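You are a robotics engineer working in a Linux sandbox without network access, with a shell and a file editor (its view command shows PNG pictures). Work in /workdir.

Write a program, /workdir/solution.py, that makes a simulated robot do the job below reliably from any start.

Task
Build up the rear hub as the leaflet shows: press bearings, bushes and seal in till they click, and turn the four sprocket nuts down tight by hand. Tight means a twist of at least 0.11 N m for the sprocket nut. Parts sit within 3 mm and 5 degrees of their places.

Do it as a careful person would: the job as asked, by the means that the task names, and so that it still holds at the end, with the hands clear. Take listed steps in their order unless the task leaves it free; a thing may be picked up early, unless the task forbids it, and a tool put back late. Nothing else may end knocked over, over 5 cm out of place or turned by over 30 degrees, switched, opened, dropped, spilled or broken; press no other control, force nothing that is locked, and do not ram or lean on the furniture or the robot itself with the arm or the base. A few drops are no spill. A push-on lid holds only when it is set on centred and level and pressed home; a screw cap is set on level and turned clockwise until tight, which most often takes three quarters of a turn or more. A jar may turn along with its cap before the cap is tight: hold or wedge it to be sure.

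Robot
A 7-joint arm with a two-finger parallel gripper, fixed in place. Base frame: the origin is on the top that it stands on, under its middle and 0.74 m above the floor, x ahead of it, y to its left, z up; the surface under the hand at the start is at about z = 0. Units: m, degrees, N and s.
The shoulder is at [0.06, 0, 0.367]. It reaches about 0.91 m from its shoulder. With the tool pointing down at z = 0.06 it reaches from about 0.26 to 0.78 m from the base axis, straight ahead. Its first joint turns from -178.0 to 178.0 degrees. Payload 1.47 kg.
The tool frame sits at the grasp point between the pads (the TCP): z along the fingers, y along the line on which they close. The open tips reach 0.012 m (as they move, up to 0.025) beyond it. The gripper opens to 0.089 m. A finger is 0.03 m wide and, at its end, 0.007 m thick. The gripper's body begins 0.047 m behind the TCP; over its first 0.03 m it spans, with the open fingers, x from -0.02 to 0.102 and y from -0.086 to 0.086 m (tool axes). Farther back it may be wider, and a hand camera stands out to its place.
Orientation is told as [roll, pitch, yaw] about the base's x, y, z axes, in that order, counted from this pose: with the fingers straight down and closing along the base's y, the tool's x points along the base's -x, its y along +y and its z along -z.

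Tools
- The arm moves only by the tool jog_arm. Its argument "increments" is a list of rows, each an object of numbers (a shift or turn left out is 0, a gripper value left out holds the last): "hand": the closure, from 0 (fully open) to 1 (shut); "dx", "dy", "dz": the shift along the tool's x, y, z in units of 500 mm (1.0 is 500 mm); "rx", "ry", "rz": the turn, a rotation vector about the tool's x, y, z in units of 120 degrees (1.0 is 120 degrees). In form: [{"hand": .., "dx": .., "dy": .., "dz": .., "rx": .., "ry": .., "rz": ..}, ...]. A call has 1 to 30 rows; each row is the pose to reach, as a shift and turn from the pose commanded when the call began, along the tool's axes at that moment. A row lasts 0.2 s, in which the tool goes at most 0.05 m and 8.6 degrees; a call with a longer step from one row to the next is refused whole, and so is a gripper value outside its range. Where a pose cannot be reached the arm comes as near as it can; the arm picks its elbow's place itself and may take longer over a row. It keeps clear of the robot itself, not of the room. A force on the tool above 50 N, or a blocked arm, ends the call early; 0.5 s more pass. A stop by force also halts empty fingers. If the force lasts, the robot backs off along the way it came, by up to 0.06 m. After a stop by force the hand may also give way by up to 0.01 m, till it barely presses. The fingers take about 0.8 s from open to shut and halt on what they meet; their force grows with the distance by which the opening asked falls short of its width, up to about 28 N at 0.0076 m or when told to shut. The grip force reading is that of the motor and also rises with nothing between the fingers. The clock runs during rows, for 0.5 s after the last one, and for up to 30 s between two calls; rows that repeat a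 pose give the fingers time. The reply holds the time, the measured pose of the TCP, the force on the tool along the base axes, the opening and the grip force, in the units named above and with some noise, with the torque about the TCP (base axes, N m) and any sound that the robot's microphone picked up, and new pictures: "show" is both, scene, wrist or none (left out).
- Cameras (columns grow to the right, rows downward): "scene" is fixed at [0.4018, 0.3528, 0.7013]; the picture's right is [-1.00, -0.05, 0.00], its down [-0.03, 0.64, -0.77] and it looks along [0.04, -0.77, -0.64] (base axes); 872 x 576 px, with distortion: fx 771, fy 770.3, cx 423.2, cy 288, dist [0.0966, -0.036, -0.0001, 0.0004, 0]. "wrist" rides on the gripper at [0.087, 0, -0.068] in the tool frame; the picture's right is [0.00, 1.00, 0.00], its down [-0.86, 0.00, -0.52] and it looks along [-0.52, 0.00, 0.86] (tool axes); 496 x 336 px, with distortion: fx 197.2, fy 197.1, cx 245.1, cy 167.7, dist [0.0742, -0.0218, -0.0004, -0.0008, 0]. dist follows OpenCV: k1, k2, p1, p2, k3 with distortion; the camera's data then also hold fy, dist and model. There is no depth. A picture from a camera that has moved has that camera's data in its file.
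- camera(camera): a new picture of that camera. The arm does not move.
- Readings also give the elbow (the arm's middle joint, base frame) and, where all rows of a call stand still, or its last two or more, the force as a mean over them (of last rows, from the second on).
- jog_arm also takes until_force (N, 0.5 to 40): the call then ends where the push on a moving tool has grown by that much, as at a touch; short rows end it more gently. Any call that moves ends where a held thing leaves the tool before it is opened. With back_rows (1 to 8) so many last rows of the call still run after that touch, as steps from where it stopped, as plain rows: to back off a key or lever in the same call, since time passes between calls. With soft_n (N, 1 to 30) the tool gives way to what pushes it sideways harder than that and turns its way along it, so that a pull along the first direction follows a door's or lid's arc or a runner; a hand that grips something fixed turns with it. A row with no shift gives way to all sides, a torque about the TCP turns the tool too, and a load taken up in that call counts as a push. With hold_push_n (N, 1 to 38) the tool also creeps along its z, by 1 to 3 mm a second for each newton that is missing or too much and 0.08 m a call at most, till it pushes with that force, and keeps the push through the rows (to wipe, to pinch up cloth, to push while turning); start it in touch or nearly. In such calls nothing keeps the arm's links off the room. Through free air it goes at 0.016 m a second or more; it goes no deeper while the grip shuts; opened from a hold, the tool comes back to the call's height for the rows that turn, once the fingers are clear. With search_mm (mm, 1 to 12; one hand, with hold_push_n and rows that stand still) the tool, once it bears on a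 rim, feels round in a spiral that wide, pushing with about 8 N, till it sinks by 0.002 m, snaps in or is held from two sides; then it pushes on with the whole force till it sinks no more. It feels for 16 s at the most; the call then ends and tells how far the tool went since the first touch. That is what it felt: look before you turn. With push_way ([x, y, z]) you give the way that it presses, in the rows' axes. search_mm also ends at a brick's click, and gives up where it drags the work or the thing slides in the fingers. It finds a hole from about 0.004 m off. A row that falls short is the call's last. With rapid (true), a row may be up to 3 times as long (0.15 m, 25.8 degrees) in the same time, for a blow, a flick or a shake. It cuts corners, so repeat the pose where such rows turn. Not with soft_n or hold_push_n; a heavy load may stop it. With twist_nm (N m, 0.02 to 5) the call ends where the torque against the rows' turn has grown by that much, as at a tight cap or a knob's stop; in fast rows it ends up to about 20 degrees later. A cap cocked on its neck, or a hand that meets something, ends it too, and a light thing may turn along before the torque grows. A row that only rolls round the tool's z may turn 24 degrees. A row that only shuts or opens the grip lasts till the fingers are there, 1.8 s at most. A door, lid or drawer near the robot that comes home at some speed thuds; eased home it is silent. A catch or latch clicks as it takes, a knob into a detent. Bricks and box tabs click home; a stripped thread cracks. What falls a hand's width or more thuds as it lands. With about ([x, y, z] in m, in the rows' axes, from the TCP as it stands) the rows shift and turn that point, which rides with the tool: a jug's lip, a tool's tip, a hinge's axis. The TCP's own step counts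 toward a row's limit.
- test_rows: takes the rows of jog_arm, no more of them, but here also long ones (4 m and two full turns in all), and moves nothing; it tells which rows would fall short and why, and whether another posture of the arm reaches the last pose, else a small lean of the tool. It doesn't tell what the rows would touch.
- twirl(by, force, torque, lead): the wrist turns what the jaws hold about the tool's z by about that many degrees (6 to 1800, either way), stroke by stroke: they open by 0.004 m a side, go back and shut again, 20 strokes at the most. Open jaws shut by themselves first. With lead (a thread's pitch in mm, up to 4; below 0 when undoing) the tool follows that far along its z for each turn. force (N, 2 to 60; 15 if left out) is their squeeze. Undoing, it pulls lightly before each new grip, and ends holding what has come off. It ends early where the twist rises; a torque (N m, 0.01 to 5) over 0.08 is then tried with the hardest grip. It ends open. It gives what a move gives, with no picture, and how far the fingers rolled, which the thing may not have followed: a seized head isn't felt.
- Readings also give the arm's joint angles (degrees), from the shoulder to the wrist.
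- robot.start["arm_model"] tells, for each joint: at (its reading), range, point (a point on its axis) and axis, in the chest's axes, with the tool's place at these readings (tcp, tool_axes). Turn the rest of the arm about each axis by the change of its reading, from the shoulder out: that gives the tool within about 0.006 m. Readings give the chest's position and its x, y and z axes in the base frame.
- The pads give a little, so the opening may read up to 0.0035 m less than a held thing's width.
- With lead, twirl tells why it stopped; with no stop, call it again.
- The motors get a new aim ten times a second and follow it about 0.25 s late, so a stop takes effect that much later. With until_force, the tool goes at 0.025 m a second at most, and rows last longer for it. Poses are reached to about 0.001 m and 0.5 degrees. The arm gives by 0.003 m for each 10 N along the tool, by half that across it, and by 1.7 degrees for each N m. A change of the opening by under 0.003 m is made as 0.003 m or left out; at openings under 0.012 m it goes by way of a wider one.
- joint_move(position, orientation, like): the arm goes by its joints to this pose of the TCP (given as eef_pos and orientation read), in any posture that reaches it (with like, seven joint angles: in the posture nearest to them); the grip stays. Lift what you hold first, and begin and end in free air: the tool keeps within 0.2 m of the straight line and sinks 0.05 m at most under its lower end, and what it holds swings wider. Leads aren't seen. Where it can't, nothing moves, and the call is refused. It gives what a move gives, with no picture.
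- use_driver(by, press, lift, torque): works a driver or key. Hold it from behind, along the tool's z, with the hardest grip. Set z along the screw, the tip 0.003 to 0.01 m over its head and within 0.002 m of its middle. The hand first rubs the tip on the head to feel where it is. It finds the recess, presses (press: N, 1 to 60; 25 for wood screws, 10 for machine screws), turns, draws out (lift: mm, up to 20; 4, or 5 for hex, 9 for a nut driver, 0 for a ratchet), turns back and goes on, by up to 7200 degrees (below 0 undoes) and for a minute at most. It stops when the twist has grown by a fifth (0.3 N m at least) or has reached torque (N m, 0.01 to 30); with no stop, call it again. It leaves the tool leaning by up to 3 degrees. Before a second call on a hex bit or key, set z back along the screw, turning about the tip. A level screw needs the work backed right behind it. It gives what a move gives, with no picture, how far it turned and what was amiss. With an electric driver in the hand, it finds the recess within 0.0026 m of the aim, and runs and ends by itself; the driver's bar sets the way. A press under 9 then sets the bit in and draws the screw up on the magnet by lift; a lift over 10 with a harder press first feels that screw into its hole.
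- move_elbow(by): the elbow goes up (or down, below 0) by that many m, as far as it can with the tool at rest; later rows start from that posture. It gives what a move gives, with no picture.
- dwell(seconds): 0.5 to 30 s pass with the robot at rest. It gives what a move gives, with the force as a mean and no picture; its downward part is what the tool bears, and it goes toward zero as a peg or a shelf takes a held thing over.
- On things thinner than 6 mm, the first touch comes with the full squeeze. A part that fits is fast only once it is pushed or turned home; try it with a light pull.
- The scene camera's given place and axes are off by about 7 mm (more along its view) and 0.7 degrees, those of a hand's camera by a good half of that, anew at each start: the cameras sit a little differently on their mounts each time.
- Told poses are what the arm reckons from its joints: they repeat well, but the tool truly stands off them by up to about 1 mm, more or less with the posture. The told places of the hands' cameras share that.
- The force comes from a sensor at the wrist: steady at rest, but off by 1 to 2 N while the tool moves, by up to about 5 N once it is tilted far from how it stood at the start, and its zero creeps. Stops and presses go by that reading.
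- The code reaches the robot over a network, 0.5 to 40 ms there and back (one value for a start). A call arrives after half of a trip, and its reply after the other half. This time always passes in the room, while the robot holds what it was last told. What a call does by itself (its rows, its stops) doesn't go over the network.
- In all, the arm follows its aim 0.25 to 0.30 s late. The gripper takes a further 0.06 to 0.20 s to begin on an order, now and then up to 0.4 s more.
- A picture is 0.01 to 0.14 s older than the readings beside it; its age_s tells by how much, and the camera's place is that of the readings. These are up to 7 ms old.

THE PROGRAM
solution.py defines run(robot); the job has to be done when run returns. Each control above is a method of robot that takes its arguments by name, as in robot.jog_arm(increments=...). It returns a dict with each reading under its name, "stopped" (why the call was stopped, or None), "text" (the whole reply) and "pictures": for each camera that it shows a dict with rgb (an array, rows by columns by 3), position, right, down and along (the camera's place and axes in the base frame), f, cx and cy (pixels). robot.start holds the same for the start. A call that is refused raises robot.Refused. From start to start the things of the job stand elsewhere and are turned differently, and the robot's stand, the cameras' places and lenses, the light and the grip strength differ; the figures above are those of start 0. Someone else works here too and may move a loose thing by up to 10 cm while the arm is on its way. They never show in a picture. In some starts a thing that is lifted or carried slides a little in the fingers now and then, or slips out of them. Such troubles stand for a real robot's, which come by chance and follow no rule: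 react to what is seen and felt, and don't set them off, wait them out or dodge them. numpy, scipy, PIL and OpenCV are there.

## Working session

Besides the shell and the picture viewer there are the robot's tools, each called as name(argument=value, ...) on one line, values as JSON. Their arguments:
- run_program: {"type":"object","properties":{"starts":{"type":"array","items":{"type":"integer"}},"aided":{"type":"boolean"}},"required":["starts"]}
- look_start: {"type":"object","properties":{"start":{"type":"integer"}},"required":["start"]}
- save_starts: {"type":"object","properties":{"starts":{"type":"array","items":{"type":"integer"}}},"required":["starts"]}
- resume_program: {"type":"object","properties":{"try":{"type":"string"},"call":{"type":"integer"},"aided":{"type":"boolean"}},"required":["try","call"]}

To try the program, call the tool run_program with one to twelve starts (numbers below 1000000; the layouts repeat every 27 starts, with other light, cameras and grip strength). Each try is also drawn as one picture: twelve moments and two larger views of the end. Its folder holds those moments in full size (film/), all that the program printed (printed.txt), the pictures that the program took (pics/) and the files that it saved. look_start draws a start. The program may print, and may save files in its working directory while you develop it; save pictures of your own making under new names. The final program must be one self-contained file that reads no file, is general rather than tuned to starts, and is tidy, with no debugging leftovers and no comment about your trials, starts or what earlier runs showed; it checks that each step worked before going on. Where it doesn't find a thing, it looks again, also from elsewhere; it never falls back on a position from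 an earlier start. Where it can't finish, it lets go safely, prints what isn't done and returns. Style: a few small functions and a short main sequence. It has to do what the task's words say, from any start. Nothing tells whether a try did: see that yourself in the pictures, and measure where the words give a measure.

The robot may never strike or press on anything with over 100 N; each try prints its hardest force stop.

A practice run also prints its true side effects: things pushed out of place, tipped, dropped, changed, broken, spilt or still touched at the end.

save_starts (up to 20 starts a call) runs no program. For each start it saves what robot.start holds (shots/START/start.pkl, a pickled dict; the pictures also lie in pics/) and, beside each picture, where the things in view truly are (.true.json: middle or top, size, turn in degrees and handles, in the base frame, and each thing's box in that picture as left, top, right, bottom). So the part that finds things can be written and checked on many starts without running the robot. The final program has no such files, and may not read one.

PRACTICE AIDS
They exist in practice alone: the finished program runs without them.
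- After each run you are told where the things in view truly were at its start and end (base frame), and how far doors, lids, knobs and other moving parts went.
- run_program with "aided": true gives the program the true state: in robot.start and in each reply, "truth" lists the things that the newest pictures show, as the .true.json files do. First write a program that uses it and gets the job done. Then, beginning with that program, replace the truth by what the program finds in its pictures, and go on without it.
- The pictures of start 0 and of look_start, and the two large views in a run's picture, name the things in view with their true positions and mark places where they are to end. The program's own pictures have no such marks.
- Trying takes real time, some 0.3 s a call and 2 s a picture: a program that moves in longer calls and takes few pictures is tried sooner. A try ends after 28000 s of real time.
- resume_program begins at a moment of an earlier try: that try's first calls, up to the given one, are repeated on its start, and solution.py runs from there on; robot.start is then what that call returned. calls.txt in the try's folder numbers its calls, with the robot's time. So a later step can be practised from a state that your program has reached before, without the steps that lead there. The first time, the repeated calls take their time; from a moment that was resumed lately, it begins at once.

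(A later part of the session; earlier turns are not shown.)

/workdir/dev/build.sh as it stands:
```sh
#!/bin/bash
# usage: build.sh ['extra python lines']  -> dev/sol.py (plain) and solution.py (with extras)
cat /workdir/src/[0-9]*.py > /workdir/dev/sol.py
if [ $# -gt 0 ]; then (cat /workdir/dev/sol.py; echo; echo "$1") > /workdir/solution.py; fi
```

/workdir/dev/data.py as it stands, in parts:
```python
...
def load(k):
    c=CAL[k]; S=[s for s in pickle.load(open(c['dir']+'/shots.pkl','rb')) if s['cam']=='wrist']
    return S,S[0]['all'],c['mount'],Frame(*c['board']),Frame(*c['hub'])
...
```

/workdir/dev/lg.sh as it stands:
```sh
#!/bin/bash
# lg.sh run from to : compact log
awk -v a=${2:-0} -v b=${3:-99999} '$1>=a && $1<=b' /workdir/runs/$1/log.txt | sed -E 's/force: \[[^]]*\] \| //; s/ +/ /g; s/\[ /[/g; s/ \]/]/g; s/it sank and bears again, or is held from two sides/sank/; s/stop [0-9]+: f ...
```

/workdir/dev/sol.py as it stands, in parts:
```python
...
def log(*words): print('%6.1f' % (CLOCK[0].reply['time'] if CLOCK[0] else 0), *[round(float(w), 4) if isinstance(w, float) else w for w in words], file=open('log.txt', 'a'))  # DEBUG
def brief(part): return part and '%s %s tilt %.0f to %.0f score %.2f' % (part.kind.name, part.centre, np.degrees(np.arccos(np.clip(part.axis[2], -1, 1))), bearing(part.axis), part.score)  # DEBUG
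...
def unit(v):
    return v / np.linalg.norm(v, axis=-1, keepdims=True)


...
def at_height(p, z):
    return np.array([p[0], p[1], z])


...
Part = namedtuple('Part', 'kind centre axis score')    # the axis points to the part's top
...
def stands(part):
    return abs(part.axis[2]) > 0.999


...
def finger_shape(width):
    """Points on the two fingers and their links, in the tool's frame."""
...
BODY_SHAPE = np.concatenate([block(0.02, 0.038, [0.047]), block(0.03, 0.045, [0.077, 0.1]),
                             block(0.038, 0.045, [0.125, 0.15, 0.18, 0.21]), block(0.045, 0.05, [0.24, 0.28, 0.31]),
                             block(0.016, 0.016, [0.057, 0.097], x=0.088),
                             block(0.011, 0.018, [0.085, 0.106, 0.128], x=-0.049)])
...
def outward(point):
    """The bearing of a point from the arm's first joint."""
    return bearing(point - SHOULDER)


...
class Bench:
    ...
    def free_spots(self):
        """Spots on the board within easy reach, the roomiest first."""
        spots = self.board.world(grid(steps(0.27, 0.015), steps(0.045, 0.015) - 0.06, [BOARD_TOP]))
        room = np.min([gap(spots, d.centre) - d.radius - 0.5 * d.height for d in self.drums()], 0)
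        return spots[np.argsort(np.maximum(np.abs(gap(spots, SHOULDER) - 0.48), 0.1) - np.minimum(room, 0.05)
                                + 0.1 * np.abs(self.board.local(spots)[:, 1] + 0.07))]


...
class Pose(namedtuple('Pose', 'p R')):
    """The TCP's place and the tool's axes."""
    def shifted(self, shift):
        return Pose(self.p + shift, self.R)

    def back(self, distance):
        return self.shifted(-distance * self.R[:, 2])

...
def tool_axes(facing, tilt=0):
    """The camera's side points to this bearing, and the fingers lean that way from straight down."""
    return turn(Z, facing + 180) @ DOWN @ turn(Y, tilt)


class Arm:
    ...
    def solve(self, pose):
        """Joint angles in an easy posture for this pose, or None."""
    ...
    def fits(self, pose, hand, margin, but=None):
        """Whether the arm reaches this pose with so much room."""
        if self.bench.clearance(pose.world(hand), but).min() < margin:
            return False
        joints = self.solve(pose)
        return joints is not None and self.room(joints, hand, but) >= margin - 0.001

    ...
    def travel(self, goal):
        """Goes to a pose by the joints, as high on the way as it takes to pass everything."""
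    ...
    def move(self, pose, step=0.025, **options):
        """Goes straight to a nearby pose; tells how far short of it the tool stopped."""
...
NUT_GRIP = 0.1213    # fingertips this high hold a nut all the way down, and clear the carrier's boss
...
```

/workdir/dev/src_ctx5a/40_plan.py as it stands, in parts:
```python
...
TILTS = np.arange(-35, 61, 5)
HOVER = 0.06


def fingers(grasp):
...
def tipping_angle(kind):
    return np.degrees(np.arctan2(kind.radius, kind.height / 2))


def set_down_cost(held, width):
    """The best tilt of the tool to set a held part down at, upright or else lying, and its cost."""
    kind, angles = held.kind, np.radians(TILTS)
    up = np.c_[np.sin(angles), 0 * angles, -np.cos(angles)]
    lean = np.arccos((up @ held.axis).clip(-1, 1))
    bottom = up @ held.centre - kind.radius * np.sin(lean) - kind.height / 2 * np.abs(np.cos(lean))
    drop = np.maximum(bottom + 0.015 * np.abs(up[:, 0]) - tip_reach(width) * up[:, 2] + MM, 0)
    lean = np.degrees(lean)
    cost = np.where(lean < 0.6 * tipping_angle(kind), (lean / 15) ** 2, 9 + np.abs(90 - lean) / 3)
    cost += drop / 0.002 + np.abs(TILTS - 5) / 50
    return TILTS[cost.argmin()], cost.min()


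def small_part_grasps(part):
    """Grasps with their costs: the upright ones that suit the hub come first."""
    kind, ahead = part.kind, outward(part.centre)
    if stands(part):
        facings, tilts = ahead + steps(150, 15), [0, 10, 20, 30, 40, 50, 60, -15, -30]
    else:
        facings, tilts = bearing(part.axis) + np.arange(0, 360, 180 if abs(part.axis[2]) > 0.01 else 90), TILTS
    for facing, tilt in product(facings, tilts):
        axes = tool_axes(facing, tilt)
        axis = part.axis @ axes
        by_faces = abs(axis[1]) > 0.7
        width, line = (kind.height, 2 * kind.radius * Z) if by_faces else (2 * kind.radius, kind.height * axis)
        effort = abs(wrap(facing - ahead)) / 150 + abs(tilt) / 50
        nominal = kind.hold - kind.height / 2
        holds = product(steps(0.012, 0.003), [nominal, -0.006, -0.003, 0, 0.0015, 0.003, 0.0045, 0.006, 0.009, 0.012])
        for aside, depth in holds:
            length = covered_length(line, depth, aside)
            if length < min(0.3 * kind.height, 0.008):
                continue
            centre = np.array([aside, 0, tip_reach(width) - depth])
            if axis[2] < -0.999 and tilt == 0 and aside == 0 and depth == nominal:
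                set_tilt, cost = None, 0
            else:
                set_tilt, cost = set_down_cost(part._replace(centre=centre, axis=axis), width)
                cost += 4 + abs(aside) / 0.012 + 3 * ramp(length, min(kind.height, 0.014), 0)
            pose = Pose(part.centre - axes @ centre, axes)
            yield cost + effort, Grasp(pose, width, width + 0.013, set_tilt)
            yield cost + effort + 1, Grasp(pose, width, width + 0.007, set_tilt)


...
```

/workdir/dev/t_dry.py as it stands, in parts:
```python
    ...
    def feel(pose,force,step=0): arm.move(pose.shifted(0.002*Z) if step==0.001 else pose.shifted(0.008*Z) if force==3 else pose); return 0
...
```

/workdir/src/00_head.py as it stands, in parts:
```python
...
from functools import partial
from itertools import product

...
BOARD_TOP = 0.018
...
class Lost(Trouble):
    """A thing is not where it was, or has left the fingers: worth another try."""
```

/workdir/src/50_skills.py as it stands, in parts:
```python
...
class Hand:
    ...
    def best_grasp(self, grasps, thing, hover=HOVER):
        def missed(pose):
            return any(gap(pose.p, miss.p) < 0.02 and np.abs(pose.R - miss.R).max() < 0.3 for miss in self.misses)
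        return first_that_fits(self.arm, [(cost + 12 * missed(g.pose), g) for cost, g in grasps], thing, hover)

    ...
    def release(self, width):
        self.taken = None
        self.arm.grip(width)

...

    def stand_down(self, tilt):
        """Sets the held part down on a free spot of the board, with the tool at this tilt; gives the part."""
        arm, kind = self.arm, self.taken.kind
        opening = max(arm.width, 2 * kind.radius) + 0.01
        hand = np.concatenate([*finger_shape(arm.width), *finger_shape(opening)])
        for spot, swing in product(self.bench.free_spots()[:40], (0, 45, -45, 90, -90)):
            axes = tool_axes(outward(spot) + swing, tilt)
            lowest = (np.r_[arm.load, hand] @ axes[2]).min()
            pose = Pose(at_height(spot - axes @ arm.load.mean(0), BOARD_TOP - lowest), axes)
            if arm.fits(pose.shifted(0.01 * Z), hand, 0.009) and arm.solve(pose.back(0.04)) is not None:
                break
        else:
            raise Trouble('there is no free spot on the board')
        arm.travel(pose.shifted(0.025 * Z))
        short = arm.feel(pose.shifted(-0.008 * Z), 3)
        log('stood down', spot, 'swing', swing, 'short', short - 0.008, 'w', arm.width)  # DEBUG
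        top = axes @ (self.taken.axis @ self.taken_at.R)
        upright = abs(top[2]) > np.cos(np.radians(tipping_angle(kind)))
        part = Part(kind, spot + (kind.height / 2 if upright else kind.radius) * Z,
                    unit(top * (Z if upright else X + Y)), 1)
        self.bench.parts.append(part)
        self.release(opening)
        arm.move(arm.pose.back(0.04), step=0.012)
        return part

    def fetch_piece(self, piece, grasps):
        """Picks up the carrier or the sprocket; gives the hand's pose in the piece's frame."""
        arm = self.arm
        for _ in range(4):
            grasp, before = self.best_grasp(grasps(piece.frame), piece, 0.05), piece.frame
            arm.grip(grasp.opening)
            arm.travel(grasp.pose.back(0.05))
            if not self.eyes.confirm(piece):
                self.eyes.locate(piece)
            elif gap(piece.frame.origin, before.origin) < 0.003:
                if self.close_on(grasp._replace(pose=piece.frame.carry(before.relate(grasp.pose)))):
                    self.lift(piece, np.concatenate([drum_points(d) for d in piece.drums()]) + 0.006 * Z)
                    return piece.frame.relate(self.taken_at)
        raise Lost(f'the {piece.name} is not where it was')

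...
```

```bash
cd /workdir; W=240 dev/lg.sh 027_start8 | grep -v "^ *[0-9.]* *\(drive\|sprocket nut\|axle\|spacer\|dust\|blue\|orange\)" | grep -v "grasp\|refit\|closed" | sed -E "s/'None': [0-9]+, //"; cat dev/dry.txt
```

```text
 401.9 confirm hub 0.7857 [-0.3652 -0.2927 0.1852] yaw 44.3841 [true ar hub off [-0.1 0.8 -56.] tilt 0 yaw -46.0]
 405.6 confirm carrier 0.7268 [-0.1965 -0.0146 0.0015] yaw 314.3735 [true arrier off [-0.8 -0.1 -43.] tilt 0 yaw -46.0]
 421.9 entered carrier [0.2348 -0.1017 6.4] force: [-0.5, 0.6, -5.8]
 424.5 mounted carrier [-0.2652 0.3983 0.7] F
 436.1 touch off -0.0751 F
 445.6 touch off 0.2249 F
 446.6 on [-0.09, 0.05, 0.0] {'None': 23} [([0.48, -0.221, 0.104], 0, -46.0)]
 458.1 popped [-0.01, -0.02, 0.0] {'None': 31} [([0.479, -0.221, 0.104], 0, -46.0)]
 470.1 popped [-0.03, -0.01, 0.0] {'None': 40} [([0.479, -0.222, 0.104], 0, -46.0)]
 481.1 popped [-0.01, -0.05, 0.01] {'None': 49} [([0.479, -0.221, 0.104], 0, -46.0)]
 491.6 touch off 0.0249 F
 501.1 touch off 0.1249 F
 502.1 holds True
 502.1 mended [0.01, 0.02, 0.0] {'None': 59} [([0.479, -0.221, 0.104], 0, -46.0)]
 502.1 == blue bearing
 517.7 confirm hub 0.7482 [-0.1483 0.3287 0.1444] yaw 44.5285 [true ar hub off [-0.2 1.1 -56.] tilt 0 yaw -46.0]
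 524.1 lowered blue bearing sunk 2.7353 F
 526.3 on, short -0.4353 F
 536.5 touch off 1.5249 F
 539.0 HEARD snap
 539.0 press 34 0.1122 heard: snap | F
 540.0 == dust seal
 556.2 AGAIN the fingers missed the dust seal
 586.8 stood down [0.4627 -0.3838 0.018] swing 0 short -0.001 w 0.0414
 603.5 confirm hub 0.7489 [0.0313 -0.0073 -0.0744] yaw 44.454 [true ar hub off [-0.2 1.1 -56.] tilt 0 yaw -46.0]
 609.8 lowered dust seal sunk 2.8814 force: [-0.1, -0.4, 0.2]
 611.6 on, short -0.6814 F
 620.2 touch off 1.711 F
 622.6 HEARD snap
 622.6 press 34 0.1206 heard: snap | F
 623.4 == sprocket
 625.8 confirm hub 0.7597 [0.0479 -0.3174 -0.0133] yaw 44.4407 [true ar hub off [-0.1 0.8 -56.] tilt 0 yaw -46.0]
 629.8 confirm sprocket 0.9009 [0.0594 -0.0387 -0.1007] yaw 314.3106 [true rocket off [-0.8 0.4 -35.] tilt 0 yaw -46.0]
 635.8 stopped stopped in row 5: the held thing left the tool; the commanded pose is now the measured one
 635.8 lost load 0.0285 2.1 [0.363 -0.104 0.104] 8, 16.6, -62.4]
 635.8 AGAIN the part slipped out of the fingers
 641.9 confirm hub 0.7503 [0.0231 0.1622 -0.0095] yaw 44.4313 [true ar hub off [-0.1 0.9 -56.] tilt 0 yaw -46.0]
 645.9 confirm sprocket 0.8824 [2.1292 -1.4611 -0.1442] yaw 314.1663 [true rocket off [-0.7 0.9 -35.] tilt 0 yaw -46.0]
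 663.1 entered sprocket [-0.1964 -0.4514 2.4] force: [-0.1, 0.0, -6.1]
 664.8 mounted sprocket [-0.6964 -0.4514 0.5] F
 675.5 touch off 0.0249 F
 684.4 touch off 0.2249 F
 685.1 == sprocket nut
 689.5 posture [-54.0047 -4.4513 -0.0032 145.2552 -0.004 39.1984 -0.0314] [-43.8 -4.6 -10.5 145.4 -0.7 39.1 0.3] None
 700.2 confirm hub 0.6842 [-0.3714 0.2174 -0.195] yaw 44.2363 [true ar hub off [-0.5 1.1 -56.] tilt 0 yaw -46.0]
 705.6 lowered sprocket nut sunk 1.8926 force: [-0.3, -0.4, 0.0]
 706.7 on, short 0.5074 F
 709.4 regrip 0.1219 0.0274 force: [-0.2, -0.1, 0.2]
 758.7 twirl 0.119 [0.1 -0.4] [-0.4, -0.1, 0.1] fingers rolled: 760.0 | strokes: 6
 760.6 regrip 0.1214 0.0263 force: [-0.3, -0.3, -0.4]
 811.0 twirl 0.1202 [0.5 0.1] [-0.3, -0.4, 0.1] fingers rolled: 760.0 | strokes: 6
 812.6 regrip 0.1212 0.0263 force: [-0.3, -0.3, 0.3]
 868.5 twirl 0.1198 [0.3 -0.3] [-0.5, 0.0, -0.3] fingers rolled: 672.0 | strokes: 7 | stopped: the twist at the wrist rose to the torque asked for
 870.1 regrip 0.1216 0.0274 force: [-0.5, 0.3, -0.2]
 881.1 twirl 0.1215 [-0.2 -0.2] [-0.9, -0.1, -0.2] fingers rolled: 1.0 | strokes: 2 | stopped: the twist at the wrist rose to the torque asked for
 888.5 touch off 0.5803 F
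 895.0 gripped 0.0192 [-0.05, -0.02, -0.02] {'snap': 2} [([0.48, -0.169, 0.121], 0, -161.0)]
 896.7 turn 1 -30.4 [-0.08, -0.04, 0.17] {'snap': 2} [([0.48, -0.169, 0.121], 0, -162.0)]
 898.5 turn 1 -33.2 [-0.08, -0.04, 0.16] {'snap': 2} [([0.48, -0.169, 0.121], 0, -162.0)]
 900.2 turn 1 -36.2 [-0.02, -0.14, 0.14] {'snap': 2} [([0.48, -0.169, 0.121], 0, -162.0)]
 902.0 turn 1 -39.1 [-0.09, -0.05, 0.14] {'snap': 2} [([0.48, -0.169, 0.121], 0, -162.0)]
 903.7 turn 1 -42.4 [-0.08, -0.06, 0.12] {'snap': 2} [([0.48, -0.169, 0.121], 0, -163.0)]
 905.5 turn 1 -45.3 [-0.04, -0.09, 0.12] {'snap': 2} [([0.48, -0.169, 0.121], 0, -163.0)]
 907.2 turn 1 -48.3 [0.02, -0.09, 0.1] {'snap': 2} [([0.48, -0.169, 0.121], 0, -163.0)]
 909.0 turn 1 -51.5 [-0.01, -0.12, 0.06] {'snap': 2} [([0.48, -0.169, 0.121], 0, -163.0)]
 910.7 turn -1 -49.0 [0.02, -0.02, -0.11] {'snap': 2} [([0.48, -0.169, 0.121], 0, -162.0)]
 912.5 turn -1 -45.8 [-0.01, -0.08, -0.09] {'snap': 2} [([0.48, -0.169, 0.121], 0, -162.0)]
 914.2 turn -1 -42.6 [0.02, -0.14, -0.05] {'snap': 2} [([0.48, -0.169, 0.121], 0, -162.0)]
 916.0 turn -1 -39.8 [-0.04, -0.06, -0.07] {'snap': 2} [([0.48, -0.169, 0.121], 0, -161.0)]
 917.7 turn -1 -36.8 [-0.05, -0.08, -0.06] {'snap': 2} [([0.48, -0.169, 0.121], 0, -161.0)]
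 919.5 turn -1 -33.8 [-0.04, -0.06, -0.04] {'snap': 2} [([0.48, -0.169, 0.121], 0, -161.0)]
 921.2 turn -1 -30.8 [0.02, -0.01, -0.02] {'snap': 2} [([0.48, -0.169, 0.121], 0, -161.0)]
 923.0 turn -1 -27.7 [-0.04, -0.08, -0.02] {'snap': 2} [([0.48, -0.169, 0.121], 0, -161.0)]
 924.9 == sprocket nut
 939.4 confirm hub 0.7107 [-0.2437 0.1042 -0.1235] yaw 44.1128 [true ar hub off [-0.7 1.3 -56.] tilt 0 yaw -46.0]
 944.9 lowered sprocket nut sunk 2.2972 force: [-0.3, 0.2, -0.1]
 946.0 on, short 0.4011 F
 948.6 regrip 0.1215 0.0263 force: [-0.4, -0.2, -0.1]
 999.2 twirl 0.1204 [1. -0.6] [-0.5, 0.6, -0.4] fingers rolled: 760.0 | strokes: 6
1000.9 regrip 0.1211 0.0285 force: [-0.2, 0.0, -0.6]
1051.2 twirl 0.1199 [0.7 -0.5] [-0.3, 0.0, -0.2] fingers rolled: 760.0 | strokes: 6
1052.9 regrip 0.121 0.0263 force: [-0.8, 0.2, -0.2]
1107.6 twirl 0.119 [0.7 -0.7] [-0.4, 0.1, -0.3] fingers rolled: 663.0 | strokes: 7 | stopped: the twist at the wrist rose to the torque asked for
1109.5 regrip 0.1213 0.0263 force: [-0.3, 0.3, -0.3]
1120.9 twirl 0.1211 [0. 0.3] [-0.5, 0.0, -0.5] fingers rolled: 1.0 | strokes: 2 | stopped: the twist at the wrist rose to the torque asked for
1127.5 touch off 1.1803 F
1134.0 gripped 0.0196 [-0.04, -0.1, -0.01] {'snap': 2} [([0.427, -0.221, 0.121], 0, 90.0), ([0.48, -0.169, 0.121], 0, -161.0)]
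0 (23s) |bush 0>0 |bush -20>60 |seal -15>-35 |nut 20>15 |collar 0>0
1 (22s) |bush 40>35 |seal 20>55 |nut 0>0 |collar -30>55
2 (22s) |bush -35>0 |bush -25>60 |seal -15>-10 |nut 10>10 |nut 20>15
3 (20s) |bush -15>-15 |bush -20>60 |seal 0>0 |nut 10>10 |nut -5>60 |collar -30>55
4 (19s) |tube -35>55 |bush 20>20 |nut -15>-10 |collar -30>55
5 (19s) |bush 35>35 -20>60 |seal 30>60
6 (20s) |bush 25>45 |seal 25>45 |nut 0>0 |nut 0>0 |nut -15>-10 |collar -30>55
7 (17s) |bush 20>15 |seal 10>5 |nut 0>0
8 (24s) |bush 30>30 |bush -20>60 |bush -30>60 -20>60 |seal 10>5 |nut 0>0 |nut -15>-10
9 (20s) |bush 10>10 |seal 10>5 |nut 0>0 |nut 0>0
10 (24s) |bush 20>15 |bush -20>60 |nut -15>-10 |nut -15>-10 |nut 60>-30 -10>60
11 (24s) |bush 30>30 |seal 20>45 |nut 60>-30 -10>60 |nut -10>60 |collar -30>55
12 (30s) |bush 0>0 |bush -30>60 -20>60 |bush 60>-30 -10>60 |seal 30>30 |nut 0>0 |nut -10>60 |collar -35>45
13 (16s) |bush 10>10 |seal 10>30 |nut -10>60
14 (23s) |bush 0>0 |bush 10>10 |bush 30>30 |seal 20>15 |collar -30>55
15 (25s) |bush 30>30 |seal 30>30 |nut -15>-10 |collar 0>0
16 (20s) |bush 25>25 -20>60 |seal 10>5 |nut -15>-10
17 (25s) |bush 30>30 |seal 20>15 |nut 60>-30 35>-30 |nut -10>60
18 (23s) |bush 0>0 |bush 40>35 |seal 40>60 |collar -30>55
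19 (21s) |bush 30>30 |seal 10>5 |nut -15>-10 |collar -30>55
20 (22s) |bush -30>60 -20>60 |seal 10>5 |nut -15>-10 |nut -10>60 |collar -30>55
21 (23s) |bush -15>-15 |seal -15>-10 |nut 0>0 |nut 20>15 |nut -10>60
22 (24s) |bush 0>0 |bush 10>10 |bush -20>60 |seal 30>30 |nut -15>-10
23 (29s) |bush 20>15 |seal 30>30 |nut -15>-10 |nut -15>60 -10>60 |collar -30>55
24 (39s) |bush 10>10 |bush 5>5 -20>60 |seal 30>30 |nut 0>0 |nut 60>-30 45>-20 -15>60 0>5 0>5 0>5 0>5 0>5 FAIL sprocket nut: the sprocket nut will not stand upright [insert>fetch]
25 (24s) |bush 0>0 |bush 30>30 |seal 10>5 |nut -15>-10 |collar 0>0
26 (28s) |bush 10>10 |bush 30>30 |seal 20>15 |nut 0>0 |nut 0>0 |nut 60>-30 50>-20
```

```bash
cd /workdir; python - <<'E'
s='src/50_skills.py'; t=open(s).read()
old=t[t.index('    def stand_down'):t.index('    def fetch_piece')]
t=t.replace(old,'''    def set_downs(self, tilt, opening):
        """The ways to set the held part on the board with the tool at this tilt: its pose, and the part at rest."""
        arm, kind = self.arm, self.taken.kind
        hand = np.concatenate([*finger_shape(arm.width), *finger_shape(opening)])
        for spot, swing in product(self.bench.free_spots()[:40], (0, 45, -45, 90, -90)):
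            axes = tool_axes(outward(spot) + swing, tilt)
            lowest = (np.r_[arm.load, hand] @ axes[2]).min()
            pose = Pose(at_height(spot - axes @ arm.load.mean(0), BOARD_TOP - lowest), axes)
            if arm.fits(pose.shifted(0.01 * Z), hand, 0.009) and arm.solve(pose.back(0.04)) is not None:
                top = axes @ (self.taken.axis @ self.taken_at.R)
                upright = abs(top[2]) > np.cos(np.radians(tipping_angle(kind)))
                centre = spot + (kind.height / 2 if upright else kind.radius) * Z
                yield pose, Part(kind, centre, unit(top * (Z if upright else X + Y)), 1)

    def can_be_righted(self, part):
        with suppress(Lost):
            return stands(part) or self.best_grasp([g for g in small_part_grasps(part) if g[0] < NOT_UPRIGHT], part)
        return False

    def stand_down(self, tilt):
        """Sets the held part down on a free spot of the board, with the tool at this tilt; gives the part."""
        arm = self.arm
        opening = max(arm.width, 2 * self.taken.kind.radius) + 0.01
        handy = (way for way in islice(self.set_downs(tilt, opening), 15) if self.can_be_righted(way[1]))
        pose, part = next(chain(handy, self.set_downs(tilt, opening)), (None, None))
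        if not part:
            raise Lost('there is no free spot on the board')
        arm.travel(pose.shifted(0.025 * Z))
        short = arm.feel(pose.shifted(-0.008 * Z), 3)
        log('stood down', brief(part), 'short', short - 0.008, 'w', arm.width)  # DEBUG
        self.bench.parts.append(part)
        self.release(opening)
        arm.move(arm.pose.back(0.04), step=0.012)
        return part

''')
open(s,'w').write(t)
def sub(path,old,new):
    s=open(path).read(); assert s.count(old)==1,(path,old,s.count(old)); open(path,'w').write(s.replace(old,new))
sub('src/00_head.py','from itertools import product','from itertools import chain, islice, product')
sub('src/40_plan.py','HOVER = 0.06\n','HOVER = 0.06\nNOT_UPRIGHT = 13    # the least cost of a grasp from which a part can only be laid on its side\n')
sub('src/40_plan.py','(lean / 15) ** 2, 9 + np.abs(90 - lean) / 3)','4 + (lean / 15) ** 2, NOT_UPRIGHT + np.abs(90 - lean) / 3)')
sub('src/40_plan.py','cost += 4 + abs(aside)','cost += abs(aside)')
E
dev/build.sh ''; cd dev; python t_dry.py 24 12 11 17 26 10
```

```text
24 (39s) |bush 10>10 |bush 5>5 -20>60 |seal 30>30 |nut 0>0 |nut 60>-30 45>-20 |nut -15>60 0>60
12 (34s) |bush 0>0 |bush -30>60 -20>60 |bush 60>-30 -10>60 |seal 30>30 |nut 0>0 |nut -10>60 |collar -35>45
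11 (24s) |bush 30>30 |seal 20>45 |nut 60>-30 -10>60 |nut -10>60 |collar -30>55
17 (25s) |bush 30>30 |seal 20>15 |nut 60>-30 35>-30 |nut -10>60
26 (27s) |bush 10>10 |bush 30>30 |seal 20>15 |nut 0>0 |nut 0>0 |nut 60>-30 50>-20
10 (23s) |bush 20>15 |bush -20>60 |nut -15>-10 |nut -15>-10 |nut 60>-30 -10>60
```

```bash
cd /workdir
dev/build.sh ''
```

```text
(no output)
```

run_program(starts=[24,12,4,5,11,26,0,3,13,25], aided=true)

```text
start 24: the program ran to its end; ended at 1533 s after 551 calls; force stops 0; side effects: none; picture: runs/028_start24/film.png
truly, at the start (base frame, m): rear hub middle [0.432, -0.303, 0.056], turned 48.0 degrees; dark spacer tube middle [0.238, -0.439, 0.043], turned -67.0 degrees; sprocket carrier middle [0.551, -0.451, 0.043], turned -45.0 degrees; short axle collar middle [0.318, -0.447, 0.03], turned 132.0 degrees; gold chain sprocket middle [0.227, -0.159, 0.035], turned -45.0 degrees; orange wheel bearing middle [0.396, -0.471, 0.024], turned -45.0 degrees; rubber drive bush middle [0.275, -0.492, 0.028], turned -109.0 degrees; rubber drive bush middle [0.341, -0.571, 0.028], turned 8.0 degrees; rubber drive bush middle [0.38, -0.646, 0.012], turned -48.0 degrees; rubber drive bush middle [0.453, -0.626, 0.028], turned -45.0 degrees; blue carrier bearing middle [0.449, -0.524, 0.025], turned -45.0 degrees; brown dust seal middle [0.546, -0.64, 0.004], turned 97.0 degrees; sprocket nut middle [0.07, -0.231, 0.024], turned -45.0 degrees; sprocket nut middle [0.065, -0.335, 0.006], turned 106.0 degrees; sprocket nut middle [0.094, -0.371, 0.006], turned 155.0 degrees; sprocket nut middle [0.18, -0.393, 0.024], turned -137.0 degrees
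truly, at the end (base frame, m): rear hub middle [0.428, -0.303, 0.056], turned 47.0 degrees; sprocket carrier middle [0.428, -0.303, 0.104], turned -43.0 degrees; short axle collar middle [0.428, -0.304, 0.124], turned 153.0 degrees; gold chain sprocket middle [0.428, -0.303, 0.112], turned -133.0 degrees; blue carrier bearing middle [0.428, -0.303, 0.105], turned -33.0 degrees; brown dust seal middle [0.428, -0.303, 0.116], turned 113.0 degrees; sprocket nut middle [0.427, -0.251, 0.121], turned -27.0 degrees; sprocket nut middle [0.43, -0.355, 0.121], turned 3.0 degrees; sprocket nut middle [0.376, -0.305, 0.121], turned -60.0 degrees; sprocket nut middle [0.48, -0.302, 0.121], turned -120.0 degrees; hub parts board middle [0.343, -0.347, 0.016], turned -45.0 degrees; hub leaflet middle [0.599, -0.133, 0.133], turned -34.0 degrees
The hub is built.

start 12: the program ran to its end; ended at 1518 s after 535 calls; force stops 0; side effects: none; picture: runs/028_start12/film.png
truly, at the start (base frame, m): rear hub middle [0.522, 0.04, 0.056], turned -96.0 degrees; dark spacer tube middle [0.617, -0.112, 0.043], turned 38.0 degrees; sprocket carrier middle [0.764, 0.034, 0.043], turned 1.0 degrees; short axle collar middle [0.554, -0.223, 0.014], turned 5.0 degrees; gold chain sprocket middle [0.33, -0.001, 0.035], turned 1.0 degrees; orange wheel bearing middle [0.672, -0.093, 0.024], turned 1.0 degrees; rubber drive bush middle [0.605, -0.249, 0.01], turned 147.0 degrees; rubber drive bush middle [0.71, -0.217, 0.01], turned -64.0 degrees; rubber drive bush middle [0.731, -0.163, 0.028], turned -120.0 degrees; rubber drive bush middle [0.843, -0.238, 0.01], turned -51.0 degrees; blue carrier bearing middle [0.747, -0.091, 0.025], turned 1.0 degrees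; brown dust seal middle [0.865, -0.077, 0.022], turned -50.0 degrees; sprocket nut middle [0.274, -0.164, 0.024], turned 1.0 degrees; sprocket nut middle [0.343, -0.221, 0.006], turned -97.0 degrees; sprocket nut middle [0.411, -0.191, 0.024], turned -121.0 degrees; sprocket nut middle [0.504, -0.213, 0.009], turned -178.0 degrees
truly, at the end (base frame, m): rear hub middle [0.522, 0.039, 0.056], turned -96.0 degrees; sprocket carrier middle [0.522, 0.039, 0.104], turned -7.0 degrees; short axle collar middle [0.522, 0.04, 0.124], turned 110.0 degrees; gold chain sprocket middle [0.522, 0.039, 0.112], turned 83.0 degrees; blue carrier bearing middle [0.522, 0.039, 0.105], turned 13.0 degrees; brown dust seal middle [0.522, 0.039, 0.116], turned -42.0 degrees; sprocket nut middle [0.481, 0.007, 0.121], turned 16.0 degrees; sprocket nut middle [0.49, 0.08, 0.121], turned -42.0 degrees; sprocket nut middle [0.563, 0.072, 0.121], turned -104.0 degrees; sprocket nut middle [0.554, -0.001, 0.121], turned 106.0 degrees; hub parts board middle [0.546, -0.046, 0.016], turned 1.0 degrees; hub leaflet middle [0.607, 0.269, 0.133], turned 9.0 degrees
The hub is built.

start 4: the program ran to its end; ended at 1474 s after 510 calls; force stops 0; side effects: none; picture: runs/028_start4/film.png
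truly, at the start (base frame, m): rear hub middle [0.358, -0.279, 0.056], turned -45.0 degrees; dark spacer tube middle [0.286, -0.553, 0.011], turned -46.0 degrees; sprocket carrier middle [0.531, -0.416, 0.043], turned -45.0 degrees; short axle collar middle [0.111, -0.368, 0.014], turned 131.0 degrees; gold chain sprocket middle [0.206, -0.127, 0.035], turned -45.0 degrees; orange wheel bearing middle [0.313, -0.415, 0.024], turned 111.0 degrees; rubber drive bush middle [0.3, -0.478, 0.028], turned 38.0 degrees; rubber drive bush middle [0.349, -0.507, 0.028], turned -45.0 degrees; rubber drive bush middle [0.382, -0.573, 0.028], turned 59.0 degrees; rubber drive bush middle [0.451, -0.658, 0.01], turned 180.0 degrees; blue carrier bearing middle [0.429, -0.491, 0.025], turned -45.0 degrees; brown dust seal middle [0.501, -0.563, 0.022], turned 23.0 degrees; sprocket nut middle [0.049, -0.199, 0.024], turned -45.0 degrees; sprocket nut middle [0.057, -0.269, 0.024], turned 173.0 degrees; sprocket nut middle [0.129, -0.279, 0.024], turned -45.0 degrees; sprocket nut middle [0.175, -0.301, 0.024], turned 12.0 degrees
truly, at the end (base frame, m): rear hub middle [0.358, -0.279, 0.056], turned -45.0 degrees; sprocket carrier middle [0.357, -0.279, 0.104], turned -45.0 degrees; short axle collar middle [0.357, -0.279, 0.124], turned -104.0 degrees; gold chain sprocket middle [0.357, -0.28, 0.112], turned -135.0 degrees; blue carrier bearing middle [0.357, -0.279, 0.105], turned -36.0 degrees; brown dust seal middle [0.357, -0.279, 0.116], turned 34.0 degrees; sprocket nut middle [0.409, -0.279, 0.121], turned -30.0 degrees; sprocket nut middle [0.357, -0.331, 0.121], turned -165.0 degrees; sprocket nut middle [0.305, -0.279, 0.121], turned -31.0 degrees; sprocket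 nut middle [0.358, -0.227, 0.121], turned 29.0 degrees; hub parts board middle [0.322, -0.314, 0.016], turned -45.0 degrees; hub leaflet middle [0.506, -0.044, 0.133], turned -39.0 degrees
Trying again: the fingers cannot get at the part
The hub is built.

start 5: the program ran to its end; ended at 629 s after 400 calls; force stops 0; side effects: none; picture: runs/028_start5/film.png
truly, at the start (base frame, m): rear hub middle [0.546, 0.102, 0.056], turned -2.0 degrees; dark spacer tube middle [0.479, -0.044, 0.043], turned 175.0 degrees; sprocket carrier middle [0.767, 0.121, 0.043], turned -2.0 degrees; short axle collar middle [0.59, -0.044, 0.03], turned 126.0 degrees; gold chain sprocket middle [0.331, 0.108, 0.035], turned -2.0 degrees; orange wheel bearing middle [0.668, -0.002, 0.024], turned -2.0 degrees; rubber drive bush middle [0.636, -0.069, 0.028], turned -2.0 degrees; rubber drive bush middle [0.712, -0.096, 0.028], turned 147.0 degrees; rubber drive bush middle [0.756, -0.072, 0.028], turned -2.0 degrees; rubber drive bush middle [0.884, -0.106, 0.012], turned -90.0 degrees; blue carrier bearing middle [0.743, -0.004, 0.025], turned -2.0 degrees; brown dust seal middle [0.872, 0.04, 0.017], turned -95.0 degrees; sprocket nut middle [0.289, -0.092, 0.024], turned -170.0 degrees; sprocket nut middle [0.338, -0.042, 0.024], turned 12.0 degrees; sprocket nut middle [0.364, -0.089, 0.024], turned -113.0 degrees; sprocket nut middle [0.494, -0.104, 0.024], turned -140.0 degrees
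truly, at the end (base frame, m): rear hub middle [0.546, 0.102, 0.056], turned -2.0 degrees; sprocket carrier middle [0.546, 0.102, 0.104], turned -2.0 degrees; short axle collar middle [0.59, -0.044, 0.03], turned 126.0 degrees; gold chain sprocket middle [0.484, 0.138, 0.088], turned -105.0 degrees; blue carrier bearing middle [0.546, 0.102, 0.105], turned 12.0 degrees; brown dust seal middle [0.546, 0.102, 0.116], turned 0.0 degrees; sprocket nut middle [0.289, -0.092, 0.024], turned -170.0 degrees; sprocket nut middle [0.338, -0.042, 0.024], turned 12.0 degrees; sprocket nut middle [0.364, -0.089, 0.024], turned -113.0 degrees; sprocket nut middle [0.494, -0.104, 0.024], turned -140.0 degrees; hub parts board middle [0.545, 0.052, 0.016], turned -2.0 degrees; water tub middle [0.05, 0.416, 0.028], turned 0.0 degrees; hub leaflet middle [0.601, 0.376, 0.133], turned 3.0 degrees
Trying again: the part slipped out of the fingers
Trying again: the fingers missed the drive bush
Trying again: the part slipped out of the fingers
Trying again: the part slipped out of the fingers
Stopped: the sprocket is not in sight.
Not done: sprocket, sprocket nut, sprocket nut, sprocket nut, sprocket nut, axle collar

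start 11: the program ran to its end; ended at 1529 s after 601 calls; force stops 0; side effects: none; picture: runs/028_start11/film.png
truly, at the start (base frame, m): rear hub middle [0.303, 0.385, 0.056], turned 49.0 degrees; dark spacer tube middle [0.482, 0.275, 0.043], turned -161.0 degrees; sprocket carrier middle [0.427, 0.568, 0.043], turned 49.0 degrees; short axle collar middle [0.422, 0.153, 0.014], turned -133.0 degrees; gold chain sprocket middle [0.162, 0.223, 0.035], turned 49.0 degrees; orange wheel bearing middle [0.46, 0.415, 0.024], turned 49.0 degrees; rubber drive bush middle [0.452, 0.348, 0.028], turned 171.0 degrees; rubber drive bush middle [0.569, 0.388, 0.028], turned -46.0 degrees; rubber drive bush middle [0.57, 0.439, 0.028], turned 49.0 degrees; rubber drive bush middle [0.696, 0.522, 0.01], turned 36.0 degrees; blue carrier bearing middle [0.509, 0.472, 0.025], turned 49.0 degrees; brown dust seal middle [0.582, 0.578, 0.017], turned 3.0 degrees; sprocket nut middle [0.31, 0.063, 0.009], turned -133.0 degrees; sprocket nut middle [0.298, 0.131, 0.024], turned -101.0 degrees; sprocket nut middle [0.367, 0.145, 0.024], turned 156.0 degrees; sprocket nut middle [0.48, 0.218, 0.006], turned -48.0 degrees
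truly, at the end (base frame, m): rear hub middle [0.303, 0.385, 0.056], turned 49.0 degrees; sprocket carrier middle [0.303, 0.385, 0.104], turned 49.0 degrees; short axle collar middle [0.303, 0.385, 0.124], turned 28.0 degrees; gold chain sprocket middle [0.303, 0.385, 0.112], turned 139.0 degrees; blue carrier bearing middle [0.303, 0.385, 0.105], turned 58.0 degrees; brown dust seal middle [0.303, 0.385, 0.116], turned 60.0 degrees; sprocket nut middle [0.306, 0.333, 0.121], turned 14.0 degrees; sprocket nut middle [0.299, 0.437, 0.121], turned -91.0 degrees; sprocket nut middle [0.354, 0.389, 0.121], turned 163.0 degrees; sprocket nut middle [0.251, 0.381, 0.121], turned -94.0 degrees; hub parts board middle [0.341, 0.353, 0.016], turned 49.0 degrees; hub leaflet middle [0.168, 0.608, 0.133], turned 43.0 degrees
Trying again: the part slipped out of the fingers
Trying again: the part slipped out of the fingers
Trying again: the fingers missed the sprocket nut
The hub is built.

start 26: the program ran to its end; ended at 1472 s after 517 calls; force stops 0; side effects: none; picture: runs/028_start26/film.png
truly, at the start (base frame, m): rear hub middle [0.593, 0.036, 0.056], turned -176.0 degrees; dark spacer tube middle [0.442, -0.147, 0.043], turned 107.0 degrees; sprocket carrier middle [0.762, 0.035, 0.043], turned 0.0 degrees; short axle collar middle [0.387, -0.163, 0.03], turned -81.0 degrees; gold chain sprocket middle [0.327, 0.011, 0.035], turned 0.0 degrees; orange wheel bearing middle [0.635, -0.087, 0.024], turned 148.0 degrees; rubber drive bush middle [0.623, -0.196, 0.028], turned -88.0 degrees; rubber drive bush middle [0.696, -0.157, 0.028], turned 0.0 degrees; rubber drive bush middle [0.756, -0.19, 0.028], turned -127.0 degrees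; rubber drive bush middle [0.858, -0.186, 0.028], turned 22.0 degrees; blue carrier bearing middle [0.741, -0.09, 0.025], turned 0.0 degrees; brown dust seal middle [0.842, -0.09, 0.022], turned -51.0 degrees; sprocket nut middle [0.266, -0.151, 0.024], turned 0.0 degrees; sprocket nut middle [0.339, -0.227, 0.006], turned 146.0 degrees; sprocket nut middle [0.398, -0.209, 0.006], turned -119.0 degrees; sprocket nut middle [0.446, -0.213, 0.006], turned -147.0 degrees
truly, at the end (base frame, m): rear hub middle [0.593, 0.036, 0.056], turned -176.0 degrees; sprocket carrier middle [0.593, 0.036, 0.104], turned 3.0 degrees; short axle collar middle [0.593, 0.036, 0.124], turned -50.0 degrees; gold chain sprocket middle [0.594, 0.036, 0.112], turned -87.0 degrees; blue carrier bearing middle [0.593, 0.036, 0.105], turned 9.0 degrees; brown dust seal middle [0.593, 0.036, 0.116], turned -43.0 degrees; sprocket nut middle [0.558, -0.003, 0.121], turned 17.0 degrees; sprocket nut middle [0.632, 0.001, 0.121], turned 90.0 degrees; sprocket nut middle [0.554, 0.07, 0.121], turned -39.0 degrees; sprocket nut middle [0.628, 0.075, 0.121], turned -71.0 degrees; hub parts board middle [0.542, -0.039, 0.016], turned 0.0 degrees; hub leaflet middle [0.499, 0.278, 0.133], turned 4.0 degrees
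Trying again: the fingers missed the drive bush
The hub is built.

start 0: the program ran to its end; ended at 1422 s after 490 calls; force stops 0; side effects: none; picture: runs/028_start0/film.png
truly, at the start (base frame, m): rear hub middle [0.275, -0.494, 0.056], turned -112.0 degrees; dark spacer tube middle [0.454, -0.332, 0.043], turned 173.0 degrees; sprocket carrier middle [0.132, -0.341, 0.043], turned 137.0 degrees; short axle collar middle [0.577, -0.412, 0.012], turned 92.0 degrees; gold chain sprocket middle [0.468, -0.618, 0.035], turned 137.0 degrees; orange wheel bearing middle [0.287, -0.314, 0.024], turned 137.0 degrees; rubber drive bush middle [0.36, -0.327, 0.028], turned -84.0 degrees; rubber drive bush middle [0.311, -0.244, 0.028], turned 137.0 degrees; rubber drive bush middle [0.364, -0.157, 0.012], turned 127.0 degrees; rubber drive bush middle [0.251, -0.133, 0.028], turned 62.0 degrees; blue carrier bearing middle [0.232, -0.263, 0.025], turned 137.0 degrees; brown dust seal middle [0.14, -0.169, 0.015], turned 94.0 degrees; sprocket nut middle [0.623, -0.54, 0.024], turned 137.0 degrees; sprocket nut middle [0.595, -0.474, 0.024], turned -40.0 degrees; sprocket nut middle [0.539, -0.463, 0.024], turned 137.0 degrees; sprocket nut middle [0.502, -0.447, 0.024], turned 94.0 degrees
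truly, at the end (base frame, m): rear hub middle [0.276, -0.494, 0.056], turned -113.0 degrees; sprocket carrier middle [0.276, -0.494, 0.104], turned 158.0 degrees; short axle collar middle [0.276, -0.494, 0.124], turned 156.0 degrees; gold chain sprocket middle [0.276, -0.494, 0.112], turned 158.0 degrees; blue carrier bearing middle [0.276, -0.494, 0.105], turned 130.0 degrees; brown dust seal middle [0.276, -0.494, 0.116], turned 73.0 degrees; sprocket nut middle [0.296, -0.542, 0.121], turned 96.0 degrees; sprocket nut middle [0.228, -0.514, 0.121], turned -83.0 degrees; sprocket nut middle [0.256, -0.446, 0.121], turned 99.0 degrees; sprocket nut middle [0.324, -0.474, 0.121], turned 67.0 degrees; hub parts board middle [0.345, -0.436, 0.016], turned 137.0 degrees; hub leaflet middle [0.124, -0.655, 0.133], turned 135.0 degrees
Trying again: the fingers missed the sprocket nut
The hub is built.

start 3: the program ran to its end; ended at 1587 s after 599 calls; force stops 0; side effects: none; picture: runs/028_start3/film.png
truly, at the start (base frame, m): rear hub middle [0.565, -0.098, 0.056], turned 179.0 degrees; dark spacer tube middle [0.555, 0.054, 0.043], turned 172.0 degrees; sprocket carrier middle [0.344, -0.119, 0.043], turned 179.0 degrees; short axle collar middle [0.676, 0.138, 0.014], turned 175.0 degrees; gold chain sprocket middle [0.78, -0.102, 0.035], turned 179.0 degrees; orange wheel bearing middle [0.442, 0.004, 0.024], turned 179.0 degrees; rubber drive bush middle [0.523, 0.111, 0.028], turned -165.0 degrees; rubber drive bush middle [0.466, 0.132, 0.012], turned -2.0 degrees; rubber drive bush middle [0.353, 0.074, 0.028], turned 179.0 degrees; rubber drive bush middle [0.249, 0.074, 0.028], turned 48.0 degrees; blue carrier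 bearing middle [0.367, 0.006, 0.025], turned 179.0 degrees; brown dust seal middle [0.289, 0.007, 0.022], turned 179.0 degrees; sprocket nut middle [0.812, 0.098, 0.024], turned -15.0 degrees; sprocket nut middle [0.76, 0.114, 0.009], turned 1.0 degrees; sprocket nut middle [0.722, 0.041, 0.024], turned 29.0 degrees; sprocket nut middle [0.621, 0.046, 0.024], turned -84.0 degrees
truly, at the end (base frame, m): rear hub middle [0.565, -0.099, 0.056], turned 179.0 degrees; sprocket carrier middle [0.565, -0.099, 0.104], turned 178.0 degrees; short axle collar middle [0.565, -0.099, 0.124], turned -87.0 degrees; gold chain sprocket middle [0.565, -0.099, 0.112], turned -92.0 degrees; blue carrier bearing middle [0.565, -0.099, 0.105], turned 169.0 degrees; brown dust seal middle [0.565, -0.099, 0.116], turned 180.0 degrees; sprocket nut middle [0.527, -0.135, 0.121], turned -59.0 degrees; sprocket nut middle [0.601, -0.137, 0.121], turned 122.0 degrees; sprocket nut middle [0.529, -0.061, 0.121], turned 1.0 degrees; sprocket nut middle [0.603, -0.063, 0.121], turned -119.0 degrees; hub parts board middle [0.566, -0.048, 0.016], turned 179.0 degrees; hub leaflet middle [0.516, -0.375, 0.133], turned -177.0 degrees
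Trying again: the fingers missed the drive bush
Trying again: the part slipped out of the fingers
Trying again: the part slipped out of the fingers
Not done: a drive bush is in, but did not click

start 13: the program ran to its end; ended at 1362 s after 474 calls; force stops 0; side effects: none; picture: runs/028_start13/film.png
truly, at the start (base frame, m): rear hub middle [0.388, -0.318, 0.056], turned 51.0 degrees; dark spacer tube middle [0.168, -0.419, 0.043], turned -178.0 degrees; sprocket carrier middle [0.491, -0.452, 0.043], turned -46.0 degrees; short axle collar middle [0.196, -0.47, 0.03], turned 143.0 degrees; gold chain sprocket middle [0.17, -0.157, 0.035], turned -46.0 degrees; orange wheel bearing middle [0.295, -0.478, 0.024], turned 132.0 degrees; rubber drive bush middle [0.242, -0.492, 0.028], turned 41.0 degrees; rubber drive bush middle [0.307, -0.54, 0.028], turned -46.0 degrees; rubber drive bush middle [0.321, -0.581, 0.028], turned -54.0 degrees; rubber drive bush middle [0.405, -0.672, 0.028], turned 3.0 degrees; blue carrier bearing middle [0.387, -0.525, 0.025], turned -46.0 degrees; brown dust seal middle [0.513, -0.586, 0.015], turned -91.0 degrees; sprocket nut middle [-0.017, -0.276, 0.009], turned 131.0 degrees; sprocket nut middle [0.052, -0.268, 0.024], turned -46.0 degrees; sprocket nut middle [0.091, -0.309, 0.024], turned -46.0 degrees; sprocket nut middle [0.107, -0.374, 0.024], turned 102.0 degrees
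truly, at the end (base frame, m): rear hub middle [0.388, -0.318, 0.056], turned 51.0 degrees; sprocket carrier middle [0.388, -0.318, 0.104], turned -40.0 degrees; short axle collar middle [0.388, -0.318, 0.124], turned 173.0 degrees; gold chain sprocket middle [0.389, -0.317, 0.112], turned 50.0 degrees; blue carrier bearing middle [0.388, -0.318, 0.105], turned -32.0 degrees; brown dust seal middle [0.388, -0.318, 0.116], turned -83.0 degrees; sprocket nut middle [0.393, -0.37, 0.121], turned -180.0 degrees; sprocket nut middle [0.336, -0.323, 0.121], turned -31.0 degrees; sprocket nut middle [0.383, -0.266, 0.121], turned -31.0 degrees; sprocket nut middle [0.44, -0.313, 0.121], turned 117.0 degrees; hub parts board middle [0.284, -0.347, 0.016], turned -46.0 degrees; hub leaflet middle [0.563, -0.17, 0.133], turned -43.0 degrees
Trying again: the fingers missed the sprocket nut
The hub is built.

start 25: the program ran to its end; ended at 1504 s after 569 calls; force stops 0; side effects: none; picture: runs/028_start25/film.png
truly, at the start (base frame, m): rear hub middle [0.292, 0.4, 0.056], turned 47.0 degrees; dark spacer tube middle [0.477, 0.314, 0.043], turned -147.0 degrees; sprocket carrier middle [0.425, 0.577, 0.043], turned 47.0 degrees; short axle collar middle [0.437, 0.227, 0.012], turned 3.0 degrees; gold chain sprocket middle [0.144, 0.244, 0.035], turned 47.0 degrees; orange wheel bearing middle [0.45, 0.422, 0.024], turned 47.0 degrees; rubber drive bush middle [0.436, 0.364, 0.028], turned 95.0 degrees; rubber drive bush middle [0.524, 0.373, 0.028], turned -118.0 degrees; rubber drive bush middle [0.593, 0.393, 0.01], turned 52.0 degrees; rubber drive bush middle [0.67, 0.538, 0.01], turned -135.0 degrees; blue carrier bearing middle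 [0.502, 0.476, 0.025], turned 47.0 degrees; brown dust seal middle [0.557, 0.559, 0.022], turned -135.0 degrees; sprocket nut middle [0.221, 0.089, 0.024], turned 47.0 degrees; sprocket nut middle [0.29, 0.135, 0.024], turned -9.0 degrees; sprocket nut middle [0.329, 0.166, 0.024], turned -164.0 degrees; sprocket nut middle [0.37, 0.206, 0.024], turned -56.0 degrees
truly, at the end (base frame, m): rear hub middle [0.292, 0.4, 0.056], turned 46.0 degrees; sprocket carrier middle [0.292, 0.4, 0.104], turned 46.0 degrees; short axle collar middle [0.291, 0.4, 0.124], turned 136.0 degrees; gold chain sprocket middle [0.291, 0.4, 0.112], turned 46.0 degrees; blue carrier bearing middle [0.292, 0.4, 0.105], turned 60.0 degrees; brown dust seal middle [0.292, 0.4, 0.116], turned -92.0 degrees; sprocket nut middle [0.344, 0.401, 0.121], turned 101.0 degrees; sprocket nut middle [0.293, 0.348, 0.121], turned 13.0 degrees; sprocket nut middle [0.24, 0.399, 0.121], turned -166.0 degrees; sprocket nut middle [0.291, 0.452, 0.121], turned -48.0 degrees; hub parts board middle [0.328, 0.365, 0.016], turned 47.0 degrees; hub leaflet middle [0.166, 0.622, 0.133], turned 46.0 degrees
Trying again: the part slipped out of the fingers
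Trying again: the part slipped out of the fingers
Trying again: the part slipped out of the fingers
Trying again: the fingers missed the dust seal
Trying again: the fingers missed the sprocket nut
The hub is built.
```

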